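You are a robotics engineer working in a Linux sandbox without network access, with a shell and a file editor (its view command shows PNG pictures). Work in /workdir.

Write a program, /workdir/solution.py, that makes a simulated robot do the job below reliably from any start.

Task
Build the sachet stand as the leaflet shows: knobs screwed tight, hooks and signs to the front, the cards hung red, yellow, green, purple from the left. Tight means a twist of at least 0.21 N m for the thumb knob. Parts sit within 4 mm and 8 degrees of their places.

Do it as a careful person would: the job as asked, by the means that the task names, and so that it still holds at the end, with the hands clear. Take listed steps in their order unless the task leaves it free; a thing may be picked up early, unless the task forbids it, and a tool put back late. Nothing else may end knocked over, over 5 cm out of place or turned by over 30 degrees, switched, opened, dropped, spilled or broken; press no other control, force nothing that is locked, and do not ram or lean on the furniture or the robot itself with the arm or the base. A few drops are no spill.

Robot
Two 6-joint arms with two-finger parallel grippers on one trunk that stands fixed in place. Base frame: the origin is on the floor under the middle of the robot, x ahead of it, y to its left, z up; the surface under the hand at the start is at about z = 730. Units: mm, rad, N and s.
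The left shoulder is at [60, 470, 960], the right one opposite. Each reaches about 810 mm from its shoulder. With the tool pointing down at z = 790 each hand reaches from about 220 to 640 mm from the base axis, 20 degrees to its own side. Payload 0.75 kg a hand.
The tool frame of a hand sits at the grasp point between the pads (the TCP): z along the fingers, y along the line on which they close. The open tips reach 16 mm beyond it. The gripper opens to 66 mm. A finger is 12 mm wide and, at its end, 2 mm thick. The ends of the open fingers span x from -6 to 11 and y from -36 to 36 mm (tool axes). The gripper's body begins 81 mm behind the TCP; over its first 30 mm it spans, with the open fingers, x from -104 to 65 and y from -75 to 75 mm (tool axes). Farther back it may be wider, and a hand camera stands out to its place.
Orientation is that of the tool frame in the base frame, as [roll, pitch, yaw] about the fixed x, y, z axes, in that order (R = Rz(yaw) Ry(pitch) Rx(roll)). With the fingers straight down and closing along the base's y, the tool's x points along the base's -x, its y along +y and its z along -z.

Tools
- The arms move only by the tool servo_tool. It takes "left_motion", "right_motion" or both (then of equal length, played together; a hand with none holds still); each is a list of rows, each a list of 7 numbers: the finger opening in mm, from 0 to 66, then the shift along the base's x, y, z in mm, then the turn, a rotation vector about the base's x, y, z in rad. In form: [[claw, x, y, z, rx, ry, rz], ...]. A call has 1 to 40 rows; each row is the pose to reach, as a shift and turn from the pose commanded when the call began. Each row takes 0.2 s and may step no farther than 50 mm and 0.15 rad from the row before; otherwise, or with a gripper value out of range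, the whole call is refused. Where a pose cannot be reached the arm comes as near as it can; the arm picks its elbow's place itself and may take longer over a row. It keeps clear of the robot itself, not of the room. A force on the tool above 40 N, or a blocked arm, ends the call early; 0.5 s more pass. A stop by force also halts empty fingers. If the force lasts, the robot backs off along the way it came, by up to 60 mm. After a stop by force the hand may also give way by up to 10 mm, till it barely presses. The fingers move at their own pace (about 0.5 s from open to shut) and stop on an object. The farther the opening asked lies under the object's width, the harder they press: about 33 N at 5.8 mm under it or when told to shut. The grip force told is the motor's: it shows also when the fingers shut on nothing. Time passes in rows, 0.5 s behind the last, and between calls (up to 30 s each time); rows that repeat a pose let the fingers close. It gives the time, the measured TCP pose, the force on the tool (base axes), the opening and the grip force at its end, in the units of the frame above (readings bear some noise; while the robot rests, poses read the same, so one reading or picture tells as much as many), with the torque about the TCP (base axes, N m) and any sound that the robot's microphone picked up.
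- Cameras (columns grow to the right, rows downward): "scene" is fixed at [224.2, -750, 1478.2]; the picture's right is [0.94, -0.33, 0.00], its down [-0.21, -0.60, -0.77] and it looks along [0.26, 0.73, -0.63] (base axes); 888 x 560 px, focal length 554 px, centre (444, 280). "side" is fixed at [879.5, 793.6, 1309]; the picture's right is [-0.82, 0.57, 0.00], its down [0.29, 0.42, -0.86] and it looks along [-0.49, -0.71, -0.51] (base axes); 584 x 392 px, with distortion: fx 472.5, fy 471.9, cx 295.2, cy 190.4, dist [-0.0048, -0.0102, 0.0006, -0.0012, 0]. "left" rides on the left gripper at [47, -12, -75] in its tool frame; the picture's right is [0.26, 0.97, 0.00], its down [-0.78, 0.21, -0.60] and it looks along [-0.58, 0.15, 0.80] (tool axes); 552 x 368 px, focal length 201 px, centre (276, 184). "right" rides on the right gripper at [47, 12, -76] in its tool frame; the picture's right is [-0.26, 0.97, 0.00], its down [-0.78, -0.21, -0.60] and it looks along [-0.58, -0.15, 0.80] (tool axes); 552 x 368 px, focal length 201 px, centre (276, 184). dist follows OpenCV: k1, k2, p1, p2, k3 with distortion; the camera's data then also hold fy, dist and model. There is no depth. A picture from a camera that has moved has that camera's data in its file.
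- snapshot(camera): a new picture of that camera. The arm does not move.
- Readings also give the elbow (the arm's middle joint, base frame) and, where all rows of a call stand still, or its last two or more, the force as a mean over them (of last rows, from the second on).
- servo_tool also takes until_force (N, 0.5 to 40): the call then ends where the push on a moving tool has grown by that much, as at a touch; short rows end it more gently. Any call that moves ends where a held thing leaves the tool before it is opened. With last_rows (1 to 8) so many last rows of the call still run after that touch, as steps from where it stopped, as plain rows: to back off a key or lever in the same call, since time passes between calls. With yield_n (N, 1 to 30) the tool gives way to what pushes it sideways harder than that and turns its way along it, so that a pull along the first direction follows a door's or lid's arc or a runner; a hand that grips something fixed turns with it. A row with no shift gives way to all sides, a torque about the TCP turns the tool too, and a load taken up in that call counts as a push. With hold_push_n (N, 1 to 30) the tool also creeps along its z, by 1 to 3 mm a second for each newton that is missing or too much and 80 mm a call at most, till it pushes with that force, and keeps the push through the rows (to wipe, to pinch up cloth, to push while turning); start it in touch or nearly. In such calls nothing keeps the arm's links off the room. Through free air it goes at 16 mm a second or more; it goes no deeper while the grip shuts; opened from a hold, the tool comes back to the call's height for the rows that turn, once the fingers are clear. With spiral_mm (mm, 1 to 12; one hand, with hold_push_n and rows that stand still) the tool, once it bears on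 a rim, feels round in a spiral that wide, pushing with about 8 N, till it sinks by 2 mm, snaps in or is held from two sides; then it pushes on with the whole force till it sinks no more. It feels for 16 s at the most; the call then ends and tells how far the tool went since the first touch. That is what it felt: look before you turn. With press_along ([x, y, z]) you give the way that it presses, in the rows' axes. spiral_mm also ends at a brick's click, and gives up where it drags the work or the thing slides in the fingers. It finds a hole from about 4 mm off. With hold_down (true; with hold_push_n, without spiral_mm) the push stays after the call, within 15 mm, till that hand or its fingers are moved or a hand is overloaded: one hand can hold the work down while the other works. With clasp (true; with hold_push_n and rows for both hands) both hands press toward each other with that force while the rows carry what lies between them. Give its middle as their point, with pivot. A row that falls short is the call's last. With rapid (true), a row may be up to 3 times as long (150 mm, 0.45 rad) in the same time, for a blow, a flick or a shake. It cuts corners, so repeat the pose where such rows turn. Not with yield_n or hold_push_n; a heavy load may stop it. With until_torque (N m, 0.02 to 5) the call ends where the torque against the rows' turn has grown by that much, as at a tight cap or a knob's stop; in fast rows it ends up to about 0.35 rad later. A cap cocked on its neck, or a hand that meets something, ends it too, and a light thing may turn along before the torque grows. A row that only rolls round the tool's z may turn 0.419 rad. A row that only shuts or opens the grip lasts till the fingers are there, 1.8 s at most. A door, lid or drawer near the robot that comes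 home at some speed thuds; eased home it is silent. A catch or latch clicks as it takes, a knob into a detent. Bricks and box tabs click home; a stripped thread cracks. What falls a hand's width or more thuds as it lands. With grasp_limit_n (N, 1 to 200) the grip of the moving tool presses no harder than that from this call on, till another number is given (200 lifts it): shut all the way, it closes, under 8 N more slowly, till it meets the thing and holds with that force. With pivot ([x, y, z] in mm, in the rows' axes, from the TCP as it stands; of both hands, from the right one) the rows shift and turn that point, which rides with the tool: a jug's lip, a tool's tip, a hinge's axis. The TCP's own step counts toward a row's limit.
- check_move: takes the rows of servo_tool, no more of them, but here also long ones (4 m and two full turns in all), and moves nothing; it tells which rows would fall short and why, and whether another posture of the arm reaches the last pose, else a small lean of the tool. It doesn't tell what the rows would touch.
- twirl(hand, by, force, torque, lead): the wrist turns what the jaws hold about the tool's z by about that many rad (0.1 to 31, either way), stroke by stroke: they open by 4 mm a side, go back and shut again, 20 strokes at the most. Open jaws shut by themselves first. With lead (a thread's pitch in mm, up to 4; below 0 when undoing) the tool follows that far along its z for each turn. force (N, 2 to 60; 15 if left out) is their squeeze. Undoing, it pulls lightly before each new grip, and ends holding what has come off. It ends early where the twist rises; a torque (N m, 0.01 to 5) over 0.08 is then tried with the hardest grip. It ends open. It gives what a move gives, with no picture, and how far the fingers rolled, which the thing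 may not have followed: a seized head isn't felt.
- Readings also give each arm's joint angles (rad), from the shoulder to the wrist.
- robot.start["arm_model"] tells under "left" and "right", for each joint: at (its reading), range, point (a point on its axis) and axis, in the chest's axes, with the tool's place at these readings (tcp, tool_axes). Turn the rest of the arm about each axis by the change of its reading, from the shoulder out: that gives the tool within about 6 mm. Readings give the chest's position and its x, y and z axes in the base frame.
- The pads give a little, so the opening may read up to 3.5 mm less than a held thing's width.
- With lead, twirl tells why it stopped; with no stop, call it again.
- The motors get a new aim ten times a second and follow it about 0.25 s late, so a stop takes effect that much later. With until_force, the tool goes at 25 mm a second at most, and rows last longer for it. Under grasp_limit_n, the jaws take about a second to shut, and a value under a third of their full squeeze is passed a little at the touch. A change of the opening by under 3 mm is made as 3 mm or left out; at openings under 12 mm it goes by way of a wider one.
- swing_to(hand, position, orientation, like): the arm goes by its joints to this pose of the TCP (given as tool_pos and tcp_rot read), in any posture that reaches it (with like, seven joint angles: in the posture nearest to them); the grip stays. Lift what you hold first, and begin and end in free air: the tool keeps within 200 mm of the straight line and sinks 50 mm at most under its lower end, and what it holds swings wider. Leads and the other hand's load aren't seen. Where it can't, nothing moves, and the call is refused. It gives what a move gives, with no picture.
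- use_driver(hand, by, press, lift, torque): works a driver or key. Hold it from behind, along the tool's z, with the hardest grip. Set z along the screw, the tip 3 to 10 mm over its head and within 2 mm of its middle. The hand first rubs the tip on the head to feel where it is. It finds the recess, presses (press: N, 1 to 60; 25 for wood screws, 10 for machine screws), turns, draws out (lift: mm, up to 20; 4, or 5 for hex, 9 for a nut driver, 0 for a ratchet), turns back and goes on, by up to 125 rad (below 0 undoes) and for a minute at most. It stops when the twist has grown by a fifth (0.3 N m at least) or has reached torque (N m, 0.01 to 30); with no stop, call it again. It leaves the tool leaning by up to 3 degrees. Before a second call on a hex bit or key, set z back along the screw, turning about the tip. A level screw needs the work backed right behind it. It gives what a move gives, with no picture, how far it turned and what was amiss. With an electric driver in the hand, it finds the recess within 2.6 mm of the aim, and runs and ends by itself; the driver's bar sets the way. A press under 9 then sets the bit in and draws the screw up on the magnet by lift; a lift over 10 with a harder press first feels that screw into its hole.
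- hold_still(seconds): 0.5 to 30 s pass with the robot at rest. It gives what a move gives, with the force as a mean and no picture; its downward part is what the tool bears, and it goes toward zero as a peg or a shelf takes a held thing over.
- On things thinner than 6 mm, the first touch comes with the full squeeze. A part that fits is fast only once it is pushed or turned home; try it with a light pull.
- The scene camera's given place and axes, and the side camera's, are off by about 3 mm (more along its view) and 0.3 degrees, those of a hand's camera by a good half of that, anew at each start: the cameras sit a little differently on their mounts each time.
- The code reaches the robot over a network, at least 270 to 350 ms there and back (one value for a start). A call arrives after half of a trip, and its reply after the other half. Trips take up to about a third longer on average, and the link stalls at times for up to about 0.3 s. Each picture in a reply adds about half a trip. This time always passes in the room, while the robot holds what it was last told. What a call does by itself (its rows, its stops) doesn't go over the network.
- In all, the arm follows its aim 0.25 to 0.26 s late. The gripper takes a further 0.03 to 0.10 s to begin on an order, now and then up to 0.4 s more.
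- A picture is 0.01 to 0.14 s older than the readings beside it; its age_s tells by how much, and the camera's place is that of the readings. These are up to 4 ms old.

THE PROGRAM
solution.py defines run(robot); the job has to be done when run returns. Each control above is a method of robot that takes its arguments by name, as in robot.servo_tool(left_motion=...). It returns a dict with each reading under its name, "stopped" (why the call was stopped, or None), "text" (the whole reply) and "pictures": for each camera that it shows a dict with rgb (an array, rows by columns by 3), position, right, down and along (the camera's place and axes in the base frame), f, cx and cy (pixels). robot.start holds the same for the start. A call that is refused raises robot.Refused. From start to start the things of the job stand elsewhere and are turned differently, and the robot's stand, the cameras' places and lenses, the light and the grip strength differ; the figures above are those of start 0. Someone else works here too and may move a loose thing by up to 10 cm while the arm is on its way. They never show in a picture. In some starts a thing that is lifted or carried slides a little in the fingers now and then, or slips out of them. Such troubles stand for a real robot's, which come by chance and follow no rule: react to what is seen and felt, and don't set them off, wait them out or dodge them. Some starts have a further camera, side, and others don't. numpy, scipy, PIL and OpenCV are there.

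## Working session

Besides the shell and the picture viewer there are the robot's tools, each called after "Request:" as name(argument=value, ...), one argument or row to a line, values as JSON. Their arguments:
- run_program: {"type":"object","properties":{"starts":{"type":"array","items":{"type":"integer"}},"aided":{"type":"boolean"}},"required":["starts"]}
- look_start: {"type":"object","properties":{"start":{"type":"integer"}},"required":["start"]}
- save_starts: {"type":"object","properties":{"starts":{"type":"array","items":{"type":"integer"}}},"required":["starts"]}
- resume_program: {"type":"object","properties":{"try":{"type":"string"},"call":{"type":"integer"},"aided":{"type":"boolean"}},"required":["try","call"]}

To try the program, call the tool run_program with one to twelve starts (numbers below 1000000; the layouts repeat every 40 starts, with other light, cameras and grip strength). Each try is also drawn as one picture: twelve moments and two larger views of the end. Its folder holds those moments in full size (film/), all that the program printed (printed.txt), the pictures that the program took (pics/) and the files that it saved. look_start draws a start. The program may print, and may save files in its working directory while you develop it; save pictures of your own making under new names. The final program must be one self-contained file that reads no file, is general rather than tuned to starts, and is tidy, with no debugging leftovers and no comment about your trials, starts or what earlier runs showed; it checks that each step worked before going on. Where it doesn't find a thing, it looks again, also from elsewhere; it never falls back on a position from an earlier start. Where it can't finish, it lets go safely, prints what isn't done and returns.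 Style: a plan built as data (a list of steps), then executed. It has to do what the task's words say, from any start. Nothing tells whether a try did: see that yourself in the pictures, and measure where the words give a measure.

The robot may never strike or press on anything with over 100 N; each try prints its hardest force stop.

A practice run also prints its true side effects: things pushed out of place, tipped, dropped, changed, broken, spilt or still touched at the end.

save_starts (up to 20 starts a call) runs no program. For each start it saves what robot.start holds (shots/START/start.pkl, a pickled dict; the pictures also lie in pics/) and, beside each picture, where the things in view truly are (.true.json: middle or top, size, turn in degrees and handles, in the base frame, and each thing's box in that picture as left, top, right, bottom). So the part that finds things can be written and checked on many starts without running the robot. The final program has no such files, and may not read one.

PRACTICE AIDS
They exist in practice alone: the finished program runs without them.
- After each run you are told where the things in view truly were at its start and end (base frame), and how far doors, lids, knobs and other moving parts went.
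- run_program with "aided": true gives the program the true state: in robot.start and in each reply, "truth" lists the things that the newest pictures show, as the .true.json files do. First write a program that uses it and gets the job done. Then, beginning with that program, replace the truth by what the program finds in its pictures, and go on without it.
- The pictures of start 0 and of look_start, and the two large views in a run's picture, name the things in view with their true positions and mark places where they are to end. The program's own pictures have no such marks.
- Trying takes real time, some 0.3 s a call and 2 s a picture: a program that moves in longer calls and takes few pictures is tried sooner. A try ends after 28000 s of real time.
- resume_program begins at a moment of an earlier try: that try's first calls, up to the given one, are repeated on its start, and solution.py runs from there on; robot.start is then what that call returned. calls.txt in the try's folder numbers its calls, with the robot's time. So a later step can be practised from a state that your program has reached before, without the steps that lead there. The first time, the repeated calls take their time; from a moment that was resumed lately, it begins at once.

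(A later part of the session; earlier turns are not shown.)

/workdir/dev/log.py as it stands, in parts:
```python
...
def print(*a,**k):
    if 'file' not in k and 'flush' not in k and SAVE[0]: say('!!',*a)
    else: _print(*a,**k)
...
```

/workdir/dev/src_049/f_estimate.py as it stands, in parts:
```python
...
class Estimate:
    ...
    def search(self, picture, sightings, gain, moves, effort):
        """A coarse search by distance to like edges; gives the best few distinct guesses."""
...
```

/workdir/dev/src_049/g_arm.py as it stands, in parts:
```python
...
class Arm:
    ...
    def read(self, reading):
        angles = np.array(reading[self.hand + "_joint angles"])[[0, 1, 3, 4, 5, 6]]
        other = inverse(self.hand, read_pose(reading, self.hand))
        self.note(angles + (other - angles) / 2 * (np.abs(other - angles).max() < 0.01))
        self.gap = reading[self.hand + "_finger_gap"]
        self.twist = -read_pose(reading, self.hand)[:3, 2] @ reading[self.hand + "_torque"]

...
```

View /workdir/v/a.png

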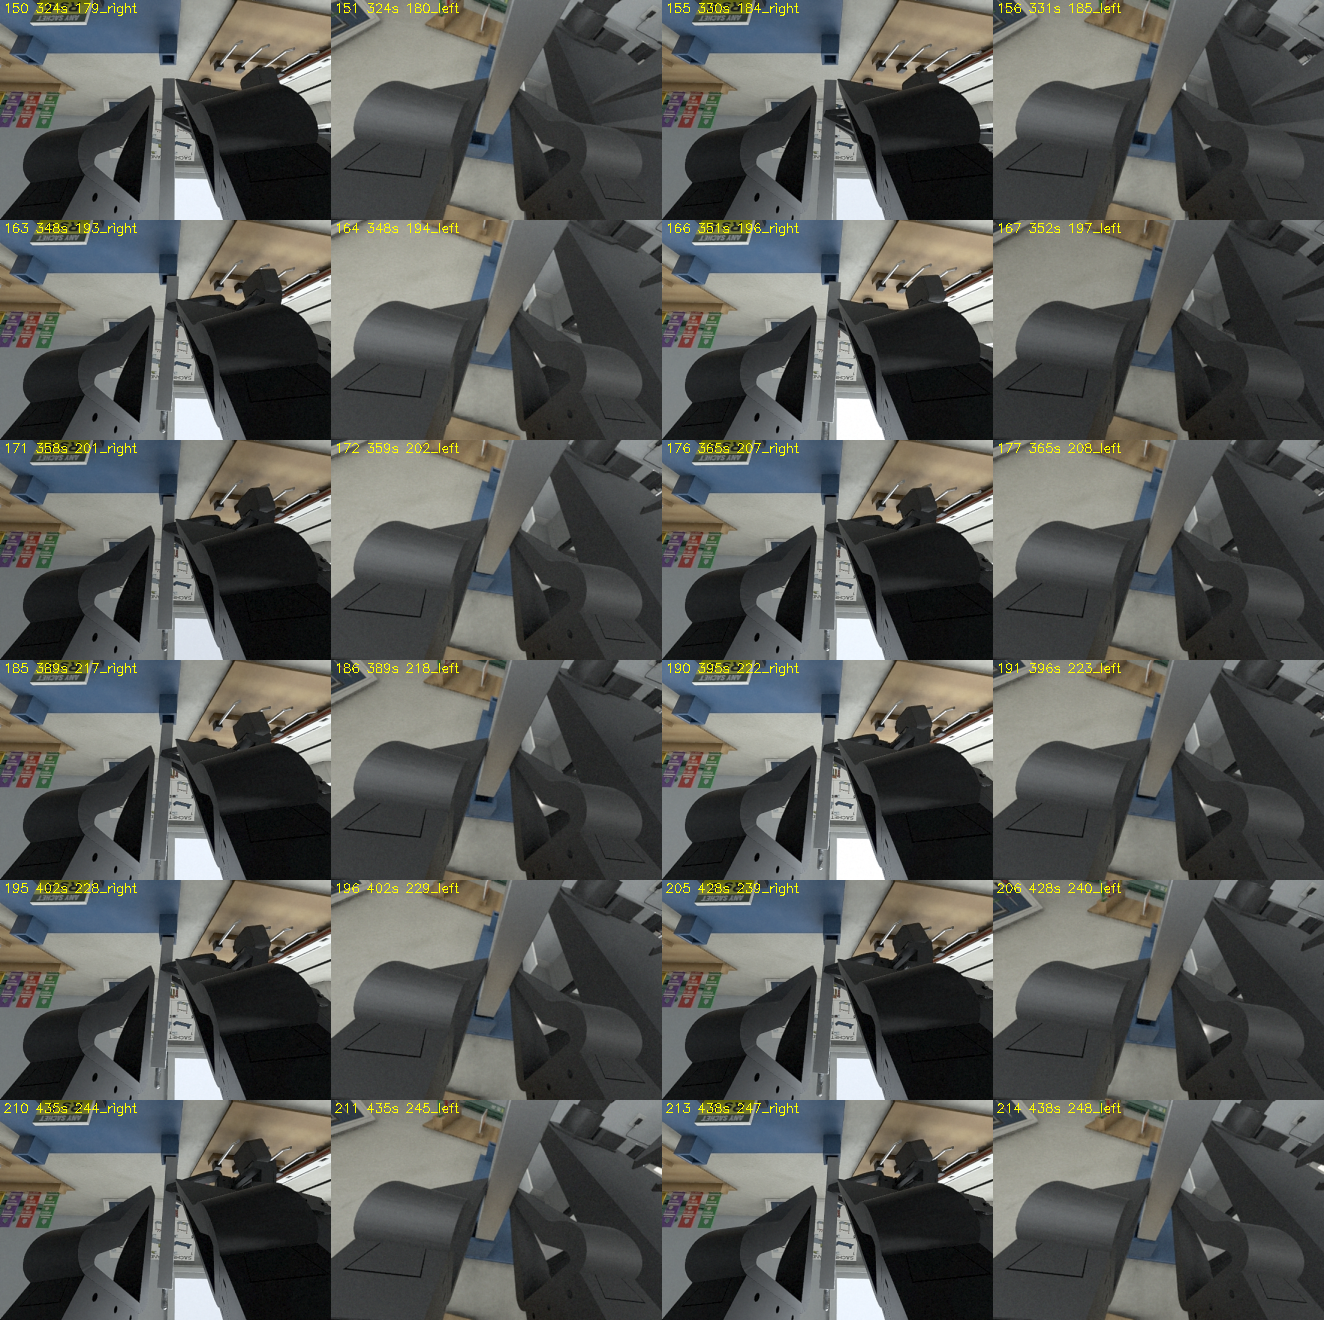

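```bash
cd /workdir; awk '$2>180 && $2<300 {printf "%s:%d:%s ", $1,$2,substr($4,1,3)}' runs/049_start88/calls.txt; python3 dev/pl.py 049_start88 205 316 left,right,scene 4 0.6
```

```text
85:184:ser 86:184:sna 87:184:sna 88:187:ser 89:188:ser 90:190:ser 91:190:sna 92:191:sna 93:193:ser 94:195:ser 95:195:sna 96:195:sna 97:202:ser 98:206:ser 99:207:ser 100:207:sna 101:208:sna 102:210:ser 103:212:ser 104:212:sna 105:213:sna 106:214:sna 107:220:ser 108:230:ser 109:235:ser 110:235:sna 111:238:ser 112:238:sna 113:241:ser 114:242:ser 115:244:ser 116:246:ser 117:248:ser 118:250:ser 119:252:ser 120:254:ser 121:256:ser 122:261:ser 123:261:sna 124:268:ser 125:268:sna 126:269:sna 127:271:ser 128:273:ser 129:275:ser 130:275:sna 131:276:sna 132:282:ser 133:286:ser 134:289:ser 135:293:ser 136:296:ser 16 pictures
```

View /workdir/v/a.png

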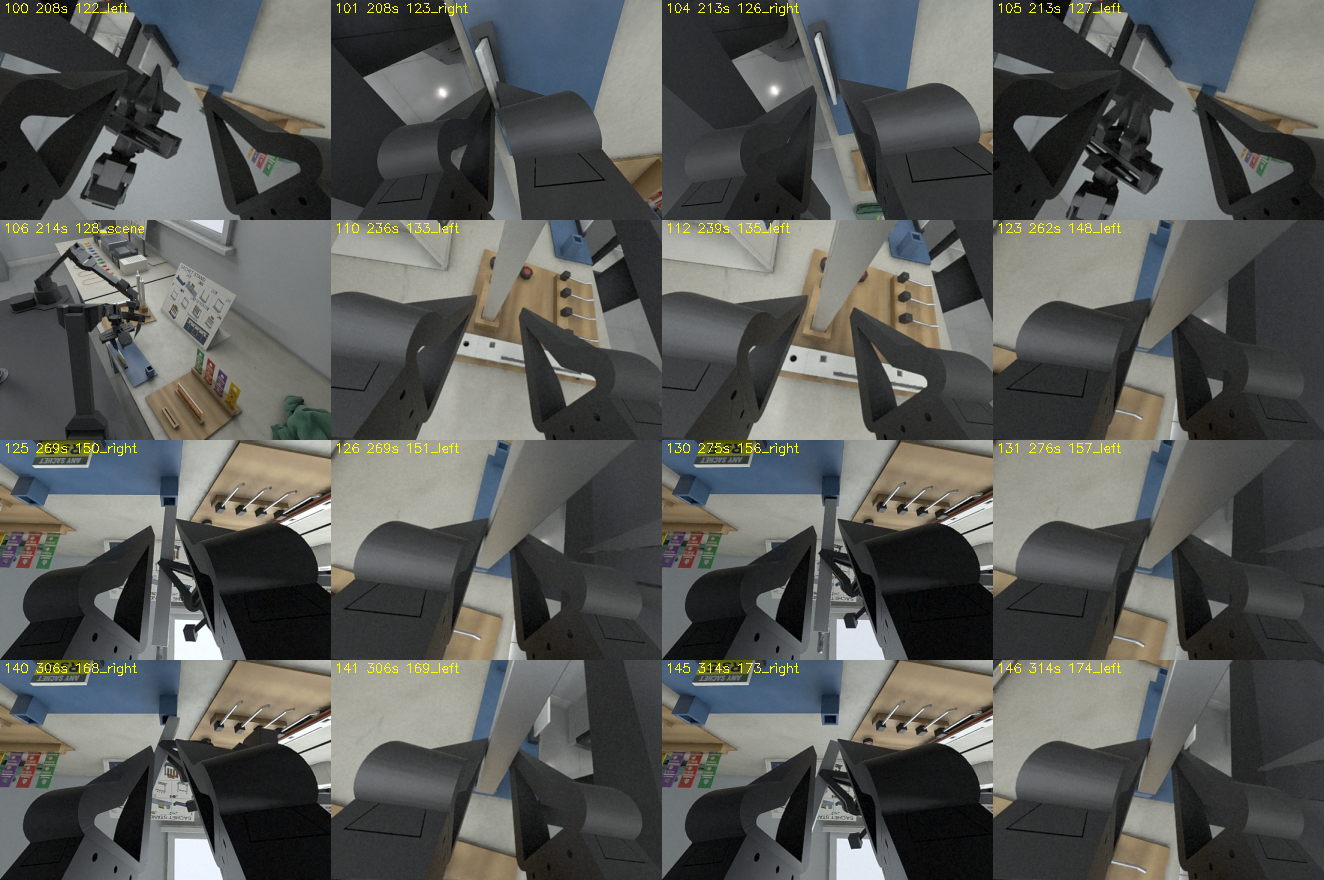

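```bash
cd /workdir; python3 dev/pl.py 049_start88 274 325 left,right 2 1.0; python3 - <<'E'
import cv2
m=cv2.imread('/workdir/v/a.png'); print(m.shape)
E
```

```text
8 pictures
(1472, 1104, 3)
```

View /workdir/v/a.png

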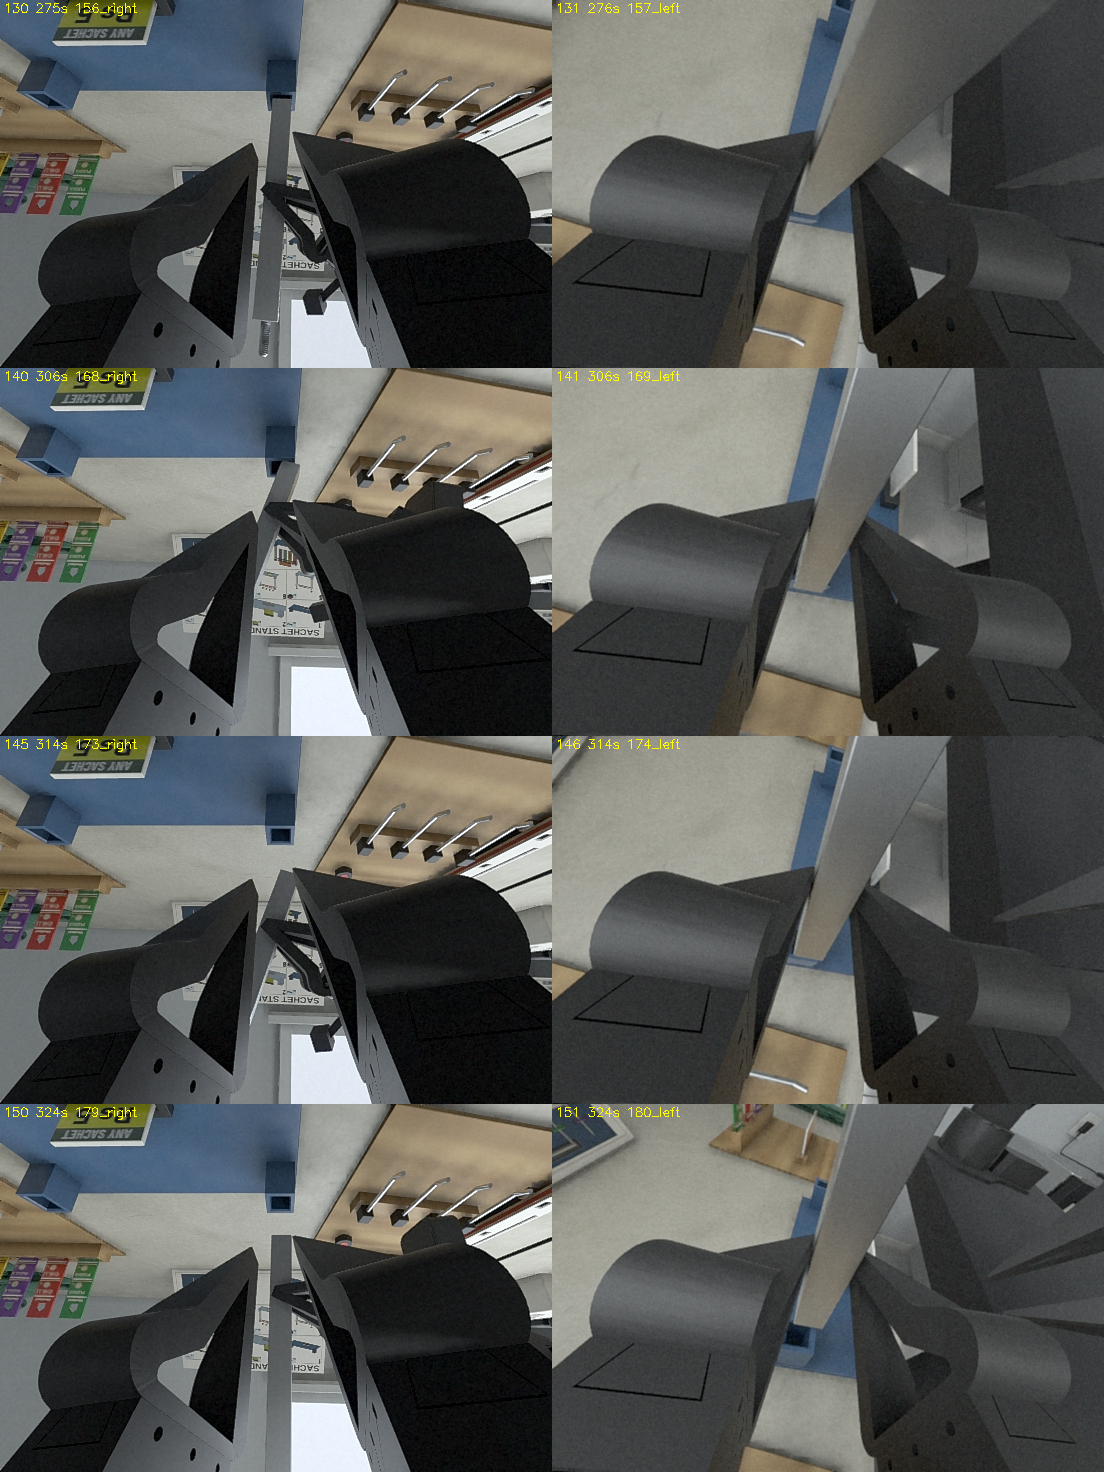

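```bash
cd /workdir; cat H; cat > /tmp/ps.py <<'E'
import glob,re
for d in sorted(glob.glob('/workdir/runs/04[78]_start*')):
    L=open(d+'/log.txt',errors='ignore').read().split('\n'); step=-1; out={}
    for l in L:
        m=re.search(r'== (\d+)',l)
        if m: step=int(m.group(1))
        if '] feel_in' in l: out.setdefault(step,[]).append('f')
        if '] seated' in l: out.setdefault(step,[]).append('S')
        if '!!' in l: out.setdefault(step,[]).append('!')
    print(d[-11:],' '.join('%d:%s'%(k,''.join(v)) for k,v in out.items() if k in(4,5,6,7,8,10,12,13,14,15,20)))
E
python3 /tmp/ps.py
```

```text
#!/bin/bash
# H run start from to [grep -v pattern] [width]
awk -v f=$3 -v t=$4 '{c=$1; gsub(/\[/,"",c); if (c+0>=f && c+0<=t) print}' /workdir/runs/$(printf %03d $1)_start$2/log.txt | grep -av "${5:-  look }" | sed 's/the force on the tool passed its limit at/F/; s/(the readings.*//; s/ truth / /; s/  */ /g' | cut -c1-${6:-150}
047_start63 4:fS 5:fffSfS 6:fS 7:ffS 8:SfS 10:fS 12:fSfS 13:fSfS 14:fS 15:fS 20:fS
047_start64 4:fS 5:fSffS 6:fS 7:fS 8:SfS 10:fS 12:fSfS 13:fSfS 14:fS 15:fS 20:fS
047_start65 4:fS 5:fS 6:fS 7:ffS 8:SfffS 10:ffS 12:fSfS 13:fS 14:fS 15:fS 20:fS
047_start66 4:fS 5:fS 6:fS 7:fffffffffS 8:fffffS 10:ffS 12:fSfS 13:fSfS 14:fSfS 15:fS 20:fS
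047_start67 4:fS 5:fS!!ffffff!ffffff!!ffffff!ffffff!!!ffffff!ffffff!!
047_start68 4:fS 5:ffS 6:fS 7:ffS 8:SfS 10:fS 12:fSfS 13:fS 14:fS 15:fSfS 20:fS
047_start70 4:fS 5:fSfS 6:fS 7:fffS 8:SfffS 10:fS 12:fSffS 13:fS 14:fS 15:fS 20:fS
047_start71 4:fS 5:fS 6:fS 7:fS 8:SfS 10:fS 12:fSfS 13:fSfS 14:fS 15:ffS 20:fS
047_start73 4:fff!!!!!!!!!!!!
047_start74 4:fS 5:fffS 6:fS 7:Sffffffffffff!fS 8:SffS 10:fffffS 12:fSfS 13:ffS 14:fS 15:fS 20:fS
048_start75 4:fS 5:fSfS 6:fS 7:fS 8:SfS 10:fS 12:fSfS 13:fSfS 14:fS 15:fSffS 20:fS
048_start76 4:fS 5:ffffS 6:fS 7:fS 8:SfffS 10:fS 12:fS 13:ffS 14:fS 15:fS 20:fS
048_start77 
048_start78 4:fS 5:fSfffS 6:fS 7:fS 8:SfS 10:ffffS 12:fSfS 13:fSfS 14:fSfS 15:fS 20:fS
048_start79 4:fS 5:fS 6:fS 7:ffS 8:ffffS 10:fS 12:fS 13:f! 14:fS 15:fS 20:fS
048_start80 4:fS 5:fS 6:ffS 7:ffS 8:SffS 10:ff!!SfffffS 12:fSfS 13:fSfS 14:fS 15:fS 20:fS
048_start81 4:fS 5:fS 6:fS 7:ffS 8:SfS 10:ffS 12:fSfS 13:fS 14:fS 15:fS 20:fS
048_start82 4:fS 5:fS 6:fS 7:ffS 8:SfS 10:ffffS 12:fSfS 13:fS 14:fS 15:fS 20:fS
048_start83 4:fS 5:fS 6:fS 7:fS 8:Sffffff!fS 10:fS 12:fSfS 13:fSfS 14:fS 15:fS 20:fS
048_start84 4:fS 5:S!fSfS 6:!fS 7:SSffffS 8:SfffffS 10:!!!!!!!!!
```

```bash
cd /workdir; cat > /tmp/ps2.py <<'E'
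import glob,re,sys
for d in sys.argv[1:]:
    L=open(f'/workdir/runs/{d}/log.txt',errors='ignore').read().split('\n'); step=-1; print('-----',d); n=0
    for l in L:
        m=re.search(r'== (\d+)',l)
        if m: step=int(m.group(1))
        if step==5 and re.search(r'took|witness|hover|feel_in|push_home|home|SHIFT|seated|held|!!',l):
            if 'held' in l and not ('hover' in L[L.index(l)+1]): continue
            n+=1
            if n<30: print(re.sub(r'\s+',' ',l).replace(' truth ',' ')[:135])
E
python3 /tmp/ps2.py 047_start63 047_start74 048_start76 047_start68
```

```text
----- 047_start63
[291 567] took post 1 (610.1 307.0 862.8 | -178.9 -69.5 -5.8) gap 19.4 sq 31 F [-4. 1. 0.]
[298 588] witness far 160 tilt 75 toward 90 vs own 79 closing 163
[303 591] held post 1 in tool -10.4 0.2 8.4 | ev 5.2 y-86 t3 d[ 4.8 -1.8 1.7] y-85 t3 | ref d[ 4.7 2.3 -0. ] y-86 t0
[303 591] hover [-0.7 -1.9 5.7 | -2.1 2.2 0.5] sd 0.2 0.6 0.4 Fz -2
[304 599] feel_in [-0.3 0.8 -2.3 | -0.9 2.2 0.4] sd 0.8 1.3 1.1 Fz 10
[305 602] push_home [0.3 2.5 -2.3 | 0.7 0.1 -0.5] sd 1.2 1.8 1.6 Fz 19
[308 604] SHIFTED post 1 0.0 -0.0 -10.0
[312 610] SHIFTED post 1 0.0 0.0 0.0
[315 613] SHIFTED post 1 0.0 0.0 0.0
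[315 613] held post 1 in tool -13.3 0.0 8.9 | ev 6.6 y-86 t3 d[4.2 0.5 4.1] y-86 t3 | ref d[ 4.6 2.1 -0. ] y-86 t0
[318 619] hover [-0.9 -1.2 5.0 | -2.0 2.6 0.1] sd 0.6 0.9 1.0 Fz -2
[319 626] feel_in [-1.4 -1.7 -10.6 | -1.8 2.9 -0.1] sd 0.9 1.4 1.4 Fz 3
[320 629] push_home [-4.1 -5.6 -36.5 | -1.7 0.5 0.3] sd 1.3 1.9 1.8 Fz 6
[321 632] push_home [-1.8 0.2 -46.9 | -0.2 0.5 -0.1] sd 1.4 2.2 2.1 Fz 12
[324 633] home False -0.9 -0.2 -5.9 tilt 0.6
[341 658] held post 1 in tool -12.8 0.2 8.9 | ev 7.0 y-86 t2 d[4.3 0.4 4.4] y-87 t1 | ref d[ 4.7 1.7 -0. ] y-86 t0
[341 658] hover [-1.4 -3.0 5.2 | -1.1 1.3 -0.1] sd 0.2 0.5 0.4 Fz -2
[342 666] feel_in [-1.9 -1.8 -7.9 | -0.5 1.6 -0.4] sd 0.7 1.1 1.1 Fz 5
[343 670] push_home [-2.5 -4.4 -32.1 | -1.5 0.4 0.2] sd 1.0 1.6 1.5 Fz 6
[344 673] push_home [-1.4 0.2 -47.0 | -0.2 0.4 -0.1] sd 1.3 2.0 1.9 Fz 13
[347 674] home True -1.1 -0.4 -4.3 tilt 0.7
[351 680] seated post 1 0.4 -0.1 -0.0 est [400. 67. 851.] y-89 t0 d[ 5.1 -0.2 -0.3] y-86 t0
[359 708] took post 1 (398.7 61.0 839.5 | 180.0 -55.0 91.6) gap 19.4 sq 31 F [ 4. 3. -0.]
[366 728] witness far 231 tilt 55 toward -30 vs own 63 closing 46
[375 734] held post 1 in tool 11.2 0.1 -0.7 | ev 6.4 y-86 t4 d[8.3 0.8 0.8] y-85 t4 | ref d[ 6.5 -0.1 -0.1] y-86 t0
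[378 742] hover [-1.0 -1.9 3.4 | -3.2 1.6 0.5] sd 1.0 0.7 0.8 Fz -3
[379 748] feel_in [4.8 -0.4 -11.8 | -3.0 0.3 0.1] sd 1.4 0.9 1.1 Fz 8
[380 752] push_home [2.7 -1.3 -28.3 | -0.2 -0.7 -0.1] sd 2.0 1.4 1.4 Fz 8
[381 756] push_home [-0.3 -0.3 -43.9 | -0.2 0.1 -0.4] sd 2.1 1.5 1.6 Fz 17
----- 047_start74
[190 382] took post 2 (602.3 263.7 863.6 | 179.9 -70.2 -9.6) gap 19.1 sq 33 F [ 1. -1. 0.]
[199 418] witness far 229 tilt 55 toward 150 vs own 61 closing 43
[208 425] held post 2 in tool -9.9 0.1 9.8 | ev 8.1 y180 t3 d[ 8.6 -0. 0.6] y180 t4 | ref d[ 8.1 -0.1 -0. ] y-91 t0
[208 425] hover [-1.7 -1.3 3.8 | -3.1 1.4 0.4] sd 0.3 0.3 0.4 Fz -2
[209 434] feel_in [-0.9 1.5 -1.2 | -1.8 0.5 0.4] sd 1.3 0.8 1.3 Fz 10
[210 437] push_home [-1.1 1.8 -0.7 | 1.3 -0.6 0.4] sd 2.0 1.2 2.0 Fz 17
[213 439] SHIFTED post 2 -0.2 0.0 -10.0
[221 449] held post 2 in tool -9.7 0.2 9.7 | ev 7.2 y178 t1 d[9.2 0.2 1.2] y179 t1 | ref d[ 8.2 -0.1 -0. ] y-91 t0
[221 449] hover [-1.8 -1.6 3.6 | -0.7 0.8 -0.9] sd 0.4 0.3 0.4 Fz -2
[222 457] feel_in [-3.2 1.5 -1.5 | 0.7 -0.0 -0.3] sd 1.2 0.7 1.3 Fz 9
[223 460] push_home [-2.5 3.1 -1.7 | 1.0 0.1 0.4] sd 1.6 1.0 1.8 Fz 16
[226 462] SHIFTED post 2 -0.2 0.0 -10.0
[235 473] held post 2 in tool -9.5 0.1 9.6 | ev 6.8 y179 t1 d[9. 0.3 0.6] y179 t2 | ref d[ 8.4 -0.1 -0. ] y-91 t0
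[235 473] hover [-1.7 -2.8 4.1 | -1.4 0.5 -0.6] sd 0.4 0.3 0.5 Fz -1
[236 481] feel_in [0.1 -8.0 -20.6 | -2.2 -0.4 -0.5] sd 1.2 0.8 1.5 Fz 3
[237 485] push_home [0.7 -1.8 -42.6 | -0.3 -0.3 0.2] sd 1.8 1.2 2.2 Fz 10
[240 486] home True 0.4 0.6 0.1 tilt 0.9
[244 491] seated post 2 0.2 -0.2 0.0 est [ 399. -156. 851.] y177 t0 d[ 7.6 1.6 -0. ] y179 t0
----- 048_start76
[336 610] took post 2 (540.3 273.1 840.1 | -179.8 -55.0 -0.2) gap 19.0 sq 33 F [-2. 2. 0.]
[345 648] witness far 230 tilt 55 toward 150 vs own 60 closing 46
[352 656] held post 2 in tool 10.7 0.3 0.1 | ev 6.6 y-176 t3 d[3.1 6.3 1.4] y-176 t3 | ref d[ 0.8 5.4 -0. ] y-85 t0
[352 656] hover [-1.0 -1.9 5.0 | -2.1 2.2 -0.5] sd 0.4 0.3 0.5 Fz -3
[353 664] feel_in [1.8 -8.4 -21.9 | -3.2 0.9 -0.3] sd 1.4 1.0 1.5 Fz 3
[354 668] push_home [2.9 -2.4 -42.4 | -0.4 -0.4 -0.0] sd 2.3 1.5 2.2 Fz 9
[357 669] home False 3.1 -2.1 4.7 tilt 0.7
[372 694] held post 2 in tool 9.0 0.3 1.4 | ev 6.8 y-176 t1 d[3. 6. 1.3] y-175 t1 | ref d[ 0.8 5. -0. ] y-85 t0
[375 702] hover [-1.5 -2.5 4.8 | -1.2 0.7 -1.3] sd 1.2 0.8 1.0 Fz -2
[376 708] feel_in [2.4 -6.8 -19.0 | -2.0 -0.7 -1.2] sd 1.7 1.1 1.6 Fz 2
[377 712] push_home [2.7 -2.1 -36.1 | -0.5 -0.1 -0.3] sd 2.3 1.5 2.2 Fz 9
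[378 716] push_home [2.1 0.1 -42.5 | 0.1 -0.3 -0.2] sd 2.5 1.6 2.4 Fz 14
[381 717] home False -0.7 0.6 4.2 tilt 0.2
[394 738] held post 2 in tool 9.5 0.2 1.8 | ev 6.7 y-177 t2 d[2.9 6. 1.3] y-176 t2 | ref d[1.1 5.7 0. ] y-85 t0
[397 745] hover [-1.0 -3.3 5.4 | -2.0 0.6 -1.3] sd 1.1 0.8 1.2 Fz 0
[398 752] feel_in [2.2 -7.6 -20.8 | -2.9 -0.6 -1.3] sd 1.6 1.1 1.8 Fz 1
[399 756] push_home [2.5 -1.4 -42.1 | -0.5 -0.2 -0.2] sd 2.4 1.6 2.4 Fz 11
[402 758] home False -0.8 0.4 5.2 tilt 0.3
[418 785] held post 2 in tool 9.3 0.3 1.5 | ev 6.9 y-175 t2 d[2.8 5.5 0.8] y-175 t2 | ref d[1.5 5.4 0. ] y-85 t0
[418 785] hover [-1.1 -0.6 2.6 | -1.7 1.9 0.4] sd 0.4 0.3 0.4 Fz -1
[419 793] feel_in [1.5 -5.5 -20.8 | -2.5 0.8 0.4] sd 1.3 0.9 1.4 Fz 3
[420 798] push_home [2.6 -1.3 -43.1 | -0.4 -0.3 -0.2] sd 2.2 1.5 2.2 Fz 9
[423 799] home True 0.8 -0.2 -2.5 tilt 0.4
[427 806] seated post 2 -0.1 0.0 0.0 est [ 364. -161. 851.] y-175 t1 d[ 2.3 6.8 -0.2] y-175 t0
----- 047_start68
[278 511] took post 1 (608.8 349.0 861.9 | 179.1 -70.3 1.7) gap 19.1 sq 31 F [-0. -1. -0.]
[287 556] witness far 229 tilt 56 toward -30 vs own 52 closing 134
[299 568] held post 1 in tool -7.4 0.2 7.2 | ev 8.4 y-179 t3 d[ 7. 2.8 -0. ] y-179 t3 | ref d[ 5.7 1.7 -0. ] y-89 t0
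[302 574] hover [-2.1 -1.4 5.7 | -2.8 2.0 0.7] sd 0.8 0.5 0.9 Fz -3
[303 581] feel_in [-2.2 1.2 -0.4 | -1.7 1.3 1.0] sd 1.4 0.9 1.5 Fz 9
[306 583] SHIFTED post 1 0.3 0.0 -10.0
[316 596] held post 1 in tool -7.1 0.2 7.0 | ev 8.9 y-179 t4 d[ 7.2 2.7 -0.4] y-179 t3 | ref d[ 5.8 1.6 -0. ] y-89 t0
[319 602] hover [-1.9 -1.7 5.8 | -3.1 2.0 0.6] sd 0.8 0.5 0.8 Fz -3
[320 608] feel_in [0.6 -7.7 -20.7 | -4.1 0.9 0.5] sd 1.4 0.9 1.6 Fz 2
[321 612] push_home [1.4 -2.6 -41.5 | -0.5 -0.2 -0.3] sd 2.1 1.4 2.3 Fz 12
[324 613] home True 0.4 -0.5 1.4 tilt 0.1
[328 618] seated post 1 0.3 -0.1 0.0 est [ 390. -137. 851.] y178 t0 d[ 6.4 3.7 -0.1] y-179 t0
```

```bash
cd /workdir; cat > /tmp/ps3.py <<'E'
import glob,re,collections
R=collections.defaultdict(list)
K={4:'sign',20:'sign',5:'post',6:'post',8:'knob',10:'knob',12:'hook',13:'hook',14:'hook',15:'hook'}
for d in sorted(glob.glob('/workdir/runs/04[678]_start*')):
    try: L=open(d+'/log.txt',errors='ignore').read().split('\n')
    except: continue
    step=-1; cur=None
    for l in L:
        m=re.search(r'== (\d+)',l)
        if m: step=int(m.group(1))
        if step not in K: continue
        m=re.search(r'(feel_in|push_home) \[(\S+) (\S+) (\S+) \|.*Fz (\S+)',l)
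        if m:
            if m.group(1)=='feel_in': cur=[d[-2:]]; R[K[step]].append(cur)
            cur.append((-float(m.group(4)),int(m.group(5))))
        m=re.search(r'home (True|False) (\S+) (\S+) (\S+)',l)
        if m and cur: cur.append(m.group(1)[0]+m.group(4))
for k,v in R.items():
    print('==',k,len(v))
    v.sort(key=lambda c:c[1][0])
    for c in v:
        if c[1][0]<{'post':9,'sign':4,'knob':-99,'hook':4}[k] or not any(str(x).startswith('T') for x in c[2:]) and k!='knob': print(c[0],' '.join('%.1f(%d)'%x if isinstance(x,tuple) else x for x in c[1:]),end=' | ')
    print()
E
python3 /tmp/ps3.py
```

```text
== sign 52
55 2.7(-1) 11.2(16) T-1.5 | 59 2.7(9) 2.7(24) | 74 3.1(2) 10.8(16) T0.2 | 64 3.4(2) 10.6(14) T-1.0 | 73 4.3(10) 7.1(25) 6.9(25) 6.6(22) 6.7(23) | 73 6.6(6) 3.6(-1) | 73 11.2(9) 11.6(9) F-1.2 | 
== post 112
53 0.4(12) | 67 0.4(12) | 68 0.4(9) | 67 0.6(14) 12.1(10) 25.4(15) 24.7(-1) 25.4(20) 26.1(22) | 80 0.6(11) 1.0(19) | 67 0.8(16) 1.1(18) | 74 1.2(10) 0.7(17) | 55 1.5(14) 1.6(26) | 74 1.5(9) 1.7(16) | 55 1.8(19) 3.5(20) | 81 2.1(12) 19.1(10) 39.1(7) 40.6(17) T0.6 | 63 2.3(10) 2.3(19) | 64 2.3(20) 2.1(27) | 55 2.6(14) 16.2(5) 30.5(6) 43.7(15) T-2.2 | 75 2.8(14) 18.2(6) 34.2(7) 44.5(13) T-1.1 | 50 3.4(12) 7.8(19) 26.2(6) 50.1(7) T0.3 | 64 5.4(15) 6.0(29) 6.7(24) 21.1(6) 44.1(6) T-1.1 | 78 6.7(11) 14.1(19) 22.1(17) 44.2(5) F17.8 | 63 7.9(5) 32.1(6) 47.0(13) T-4.3 | 67 8.6(9) 9.1(24) 10.8(19) 13.4(17) 14.6(23) 15.8(19) 17.9(18) | 67 8.7(10) 9.4(24) 10.4(20) 12.8(19) | 68 8.7(3) 27.8(6) 41.8(12) T0.2 | 67 9.0(9) 10.7(23) 12.6(19) 15.6(18) 17.4(24) 18.9(19) 21.7(17) 29.3(24) 35.6(23) 36.6(22) 39.4(18) 40.0(18) F3.5 | 67 9.3(10) 10.7(23) 12.2(19) 14.4(18) | 67 9.4(10) 10.1(23) 11.4(19) 14.2(18) 15.7(23) 16.6(20) 18.6(16) | 63 10.6(3) 36.5(6) 46.9(12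) F-5.9 | 67 11.0(3) 18.4(17) 17.8(31) 18.9(25) 19.7(25) | 67 12.3(10) 22.4(17) 22.1(3) 23.1(18) 23.3(20) | 67 13.0(6) 20.2(25) 19.2(1) 20.2(19) 20.9(21) | 67 13.1(4) 26.8(13) 25.9(0) 26.7(26) 26.1(25) | 67 13.4(11) 13.4(31) 14.0(26) 14.5(27) | 67 15.2(3) 17.9(25) 18.4(29) 19.4(23) 19.1(27) | 78 15.5(6) 24.4(17) 39.1(18) 42.2(18) F-15.7 | 67 15.6(2) 32.9(7) 35.8(24) 36.7(21) 38.5(17) 44.1(14) F-15.1 | 67 16.6(2) 40.4(4) F2.5 | 67 16.8(4) 40.3(2) F1.8 | 67 16.9(4) 40.9(6) F2.2 | 67 17.0(4) 40.2(4) F1.7 | 67 18.1(4) 41.9(4) F4.4 | 76 19.0(2) 36.1(9) 42.5(14) F4.2 | 67 19.9(5) 20.3(30) 21.6(26) 21.6(30) | 76 20.8(1) 42.1(11) F5.2 | 67 21.4(4) 61.7(4) F-21.1 | 76 21.9(3) 42.4(9) F4.7 | 67 22.2(3) 62.9(5) F-21.1 | 67 23.4(4) 65.9(5) F-22.9 | 67 23.5(3) 64.1(4) F-21.7 | 67 23.6(3) 67.3(3) F-27.4 | 67 24.0(3) 64.7(3) F-22.3 | 67 24.0(3) 64.2(4) F-23.3 | 67 24.2(3) 67.4(2) F-26.7 | 67 24.3(3) 62.9(2) F-19.8 | 67 24.5(4) 64.3(4) F-19.1 | 67 24.5(2) 66.7(4) F-24.3 | 67 24.6(3) 62.7(4) F-19.9 | 67 24.8(3) 65.6(5) F-21.3 | 67 25.6(4) 64.4(4) F-22.2 | 67 27.5(2) 73.4(5) F-27.9 | 
== knob 122

== hook 140
74 -16.6(-7) | 55 -1.2(10) | 75 -0.7(12) | 70 -0.4(15) | 71 0.3(-9) | 76 1.0(-2) 10.6(18) F5.1 | 71 1.8(5) 12.4(7) T-1.6 | 59 2.0(17) 11.3(15) T0.9 | 75 2.4(17) 13.8(12) T-1.1 | 74 3.2(-8) 9.8(5) T2.5 | 59 7.4(4) 10.3(13) F4.2 | 
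```

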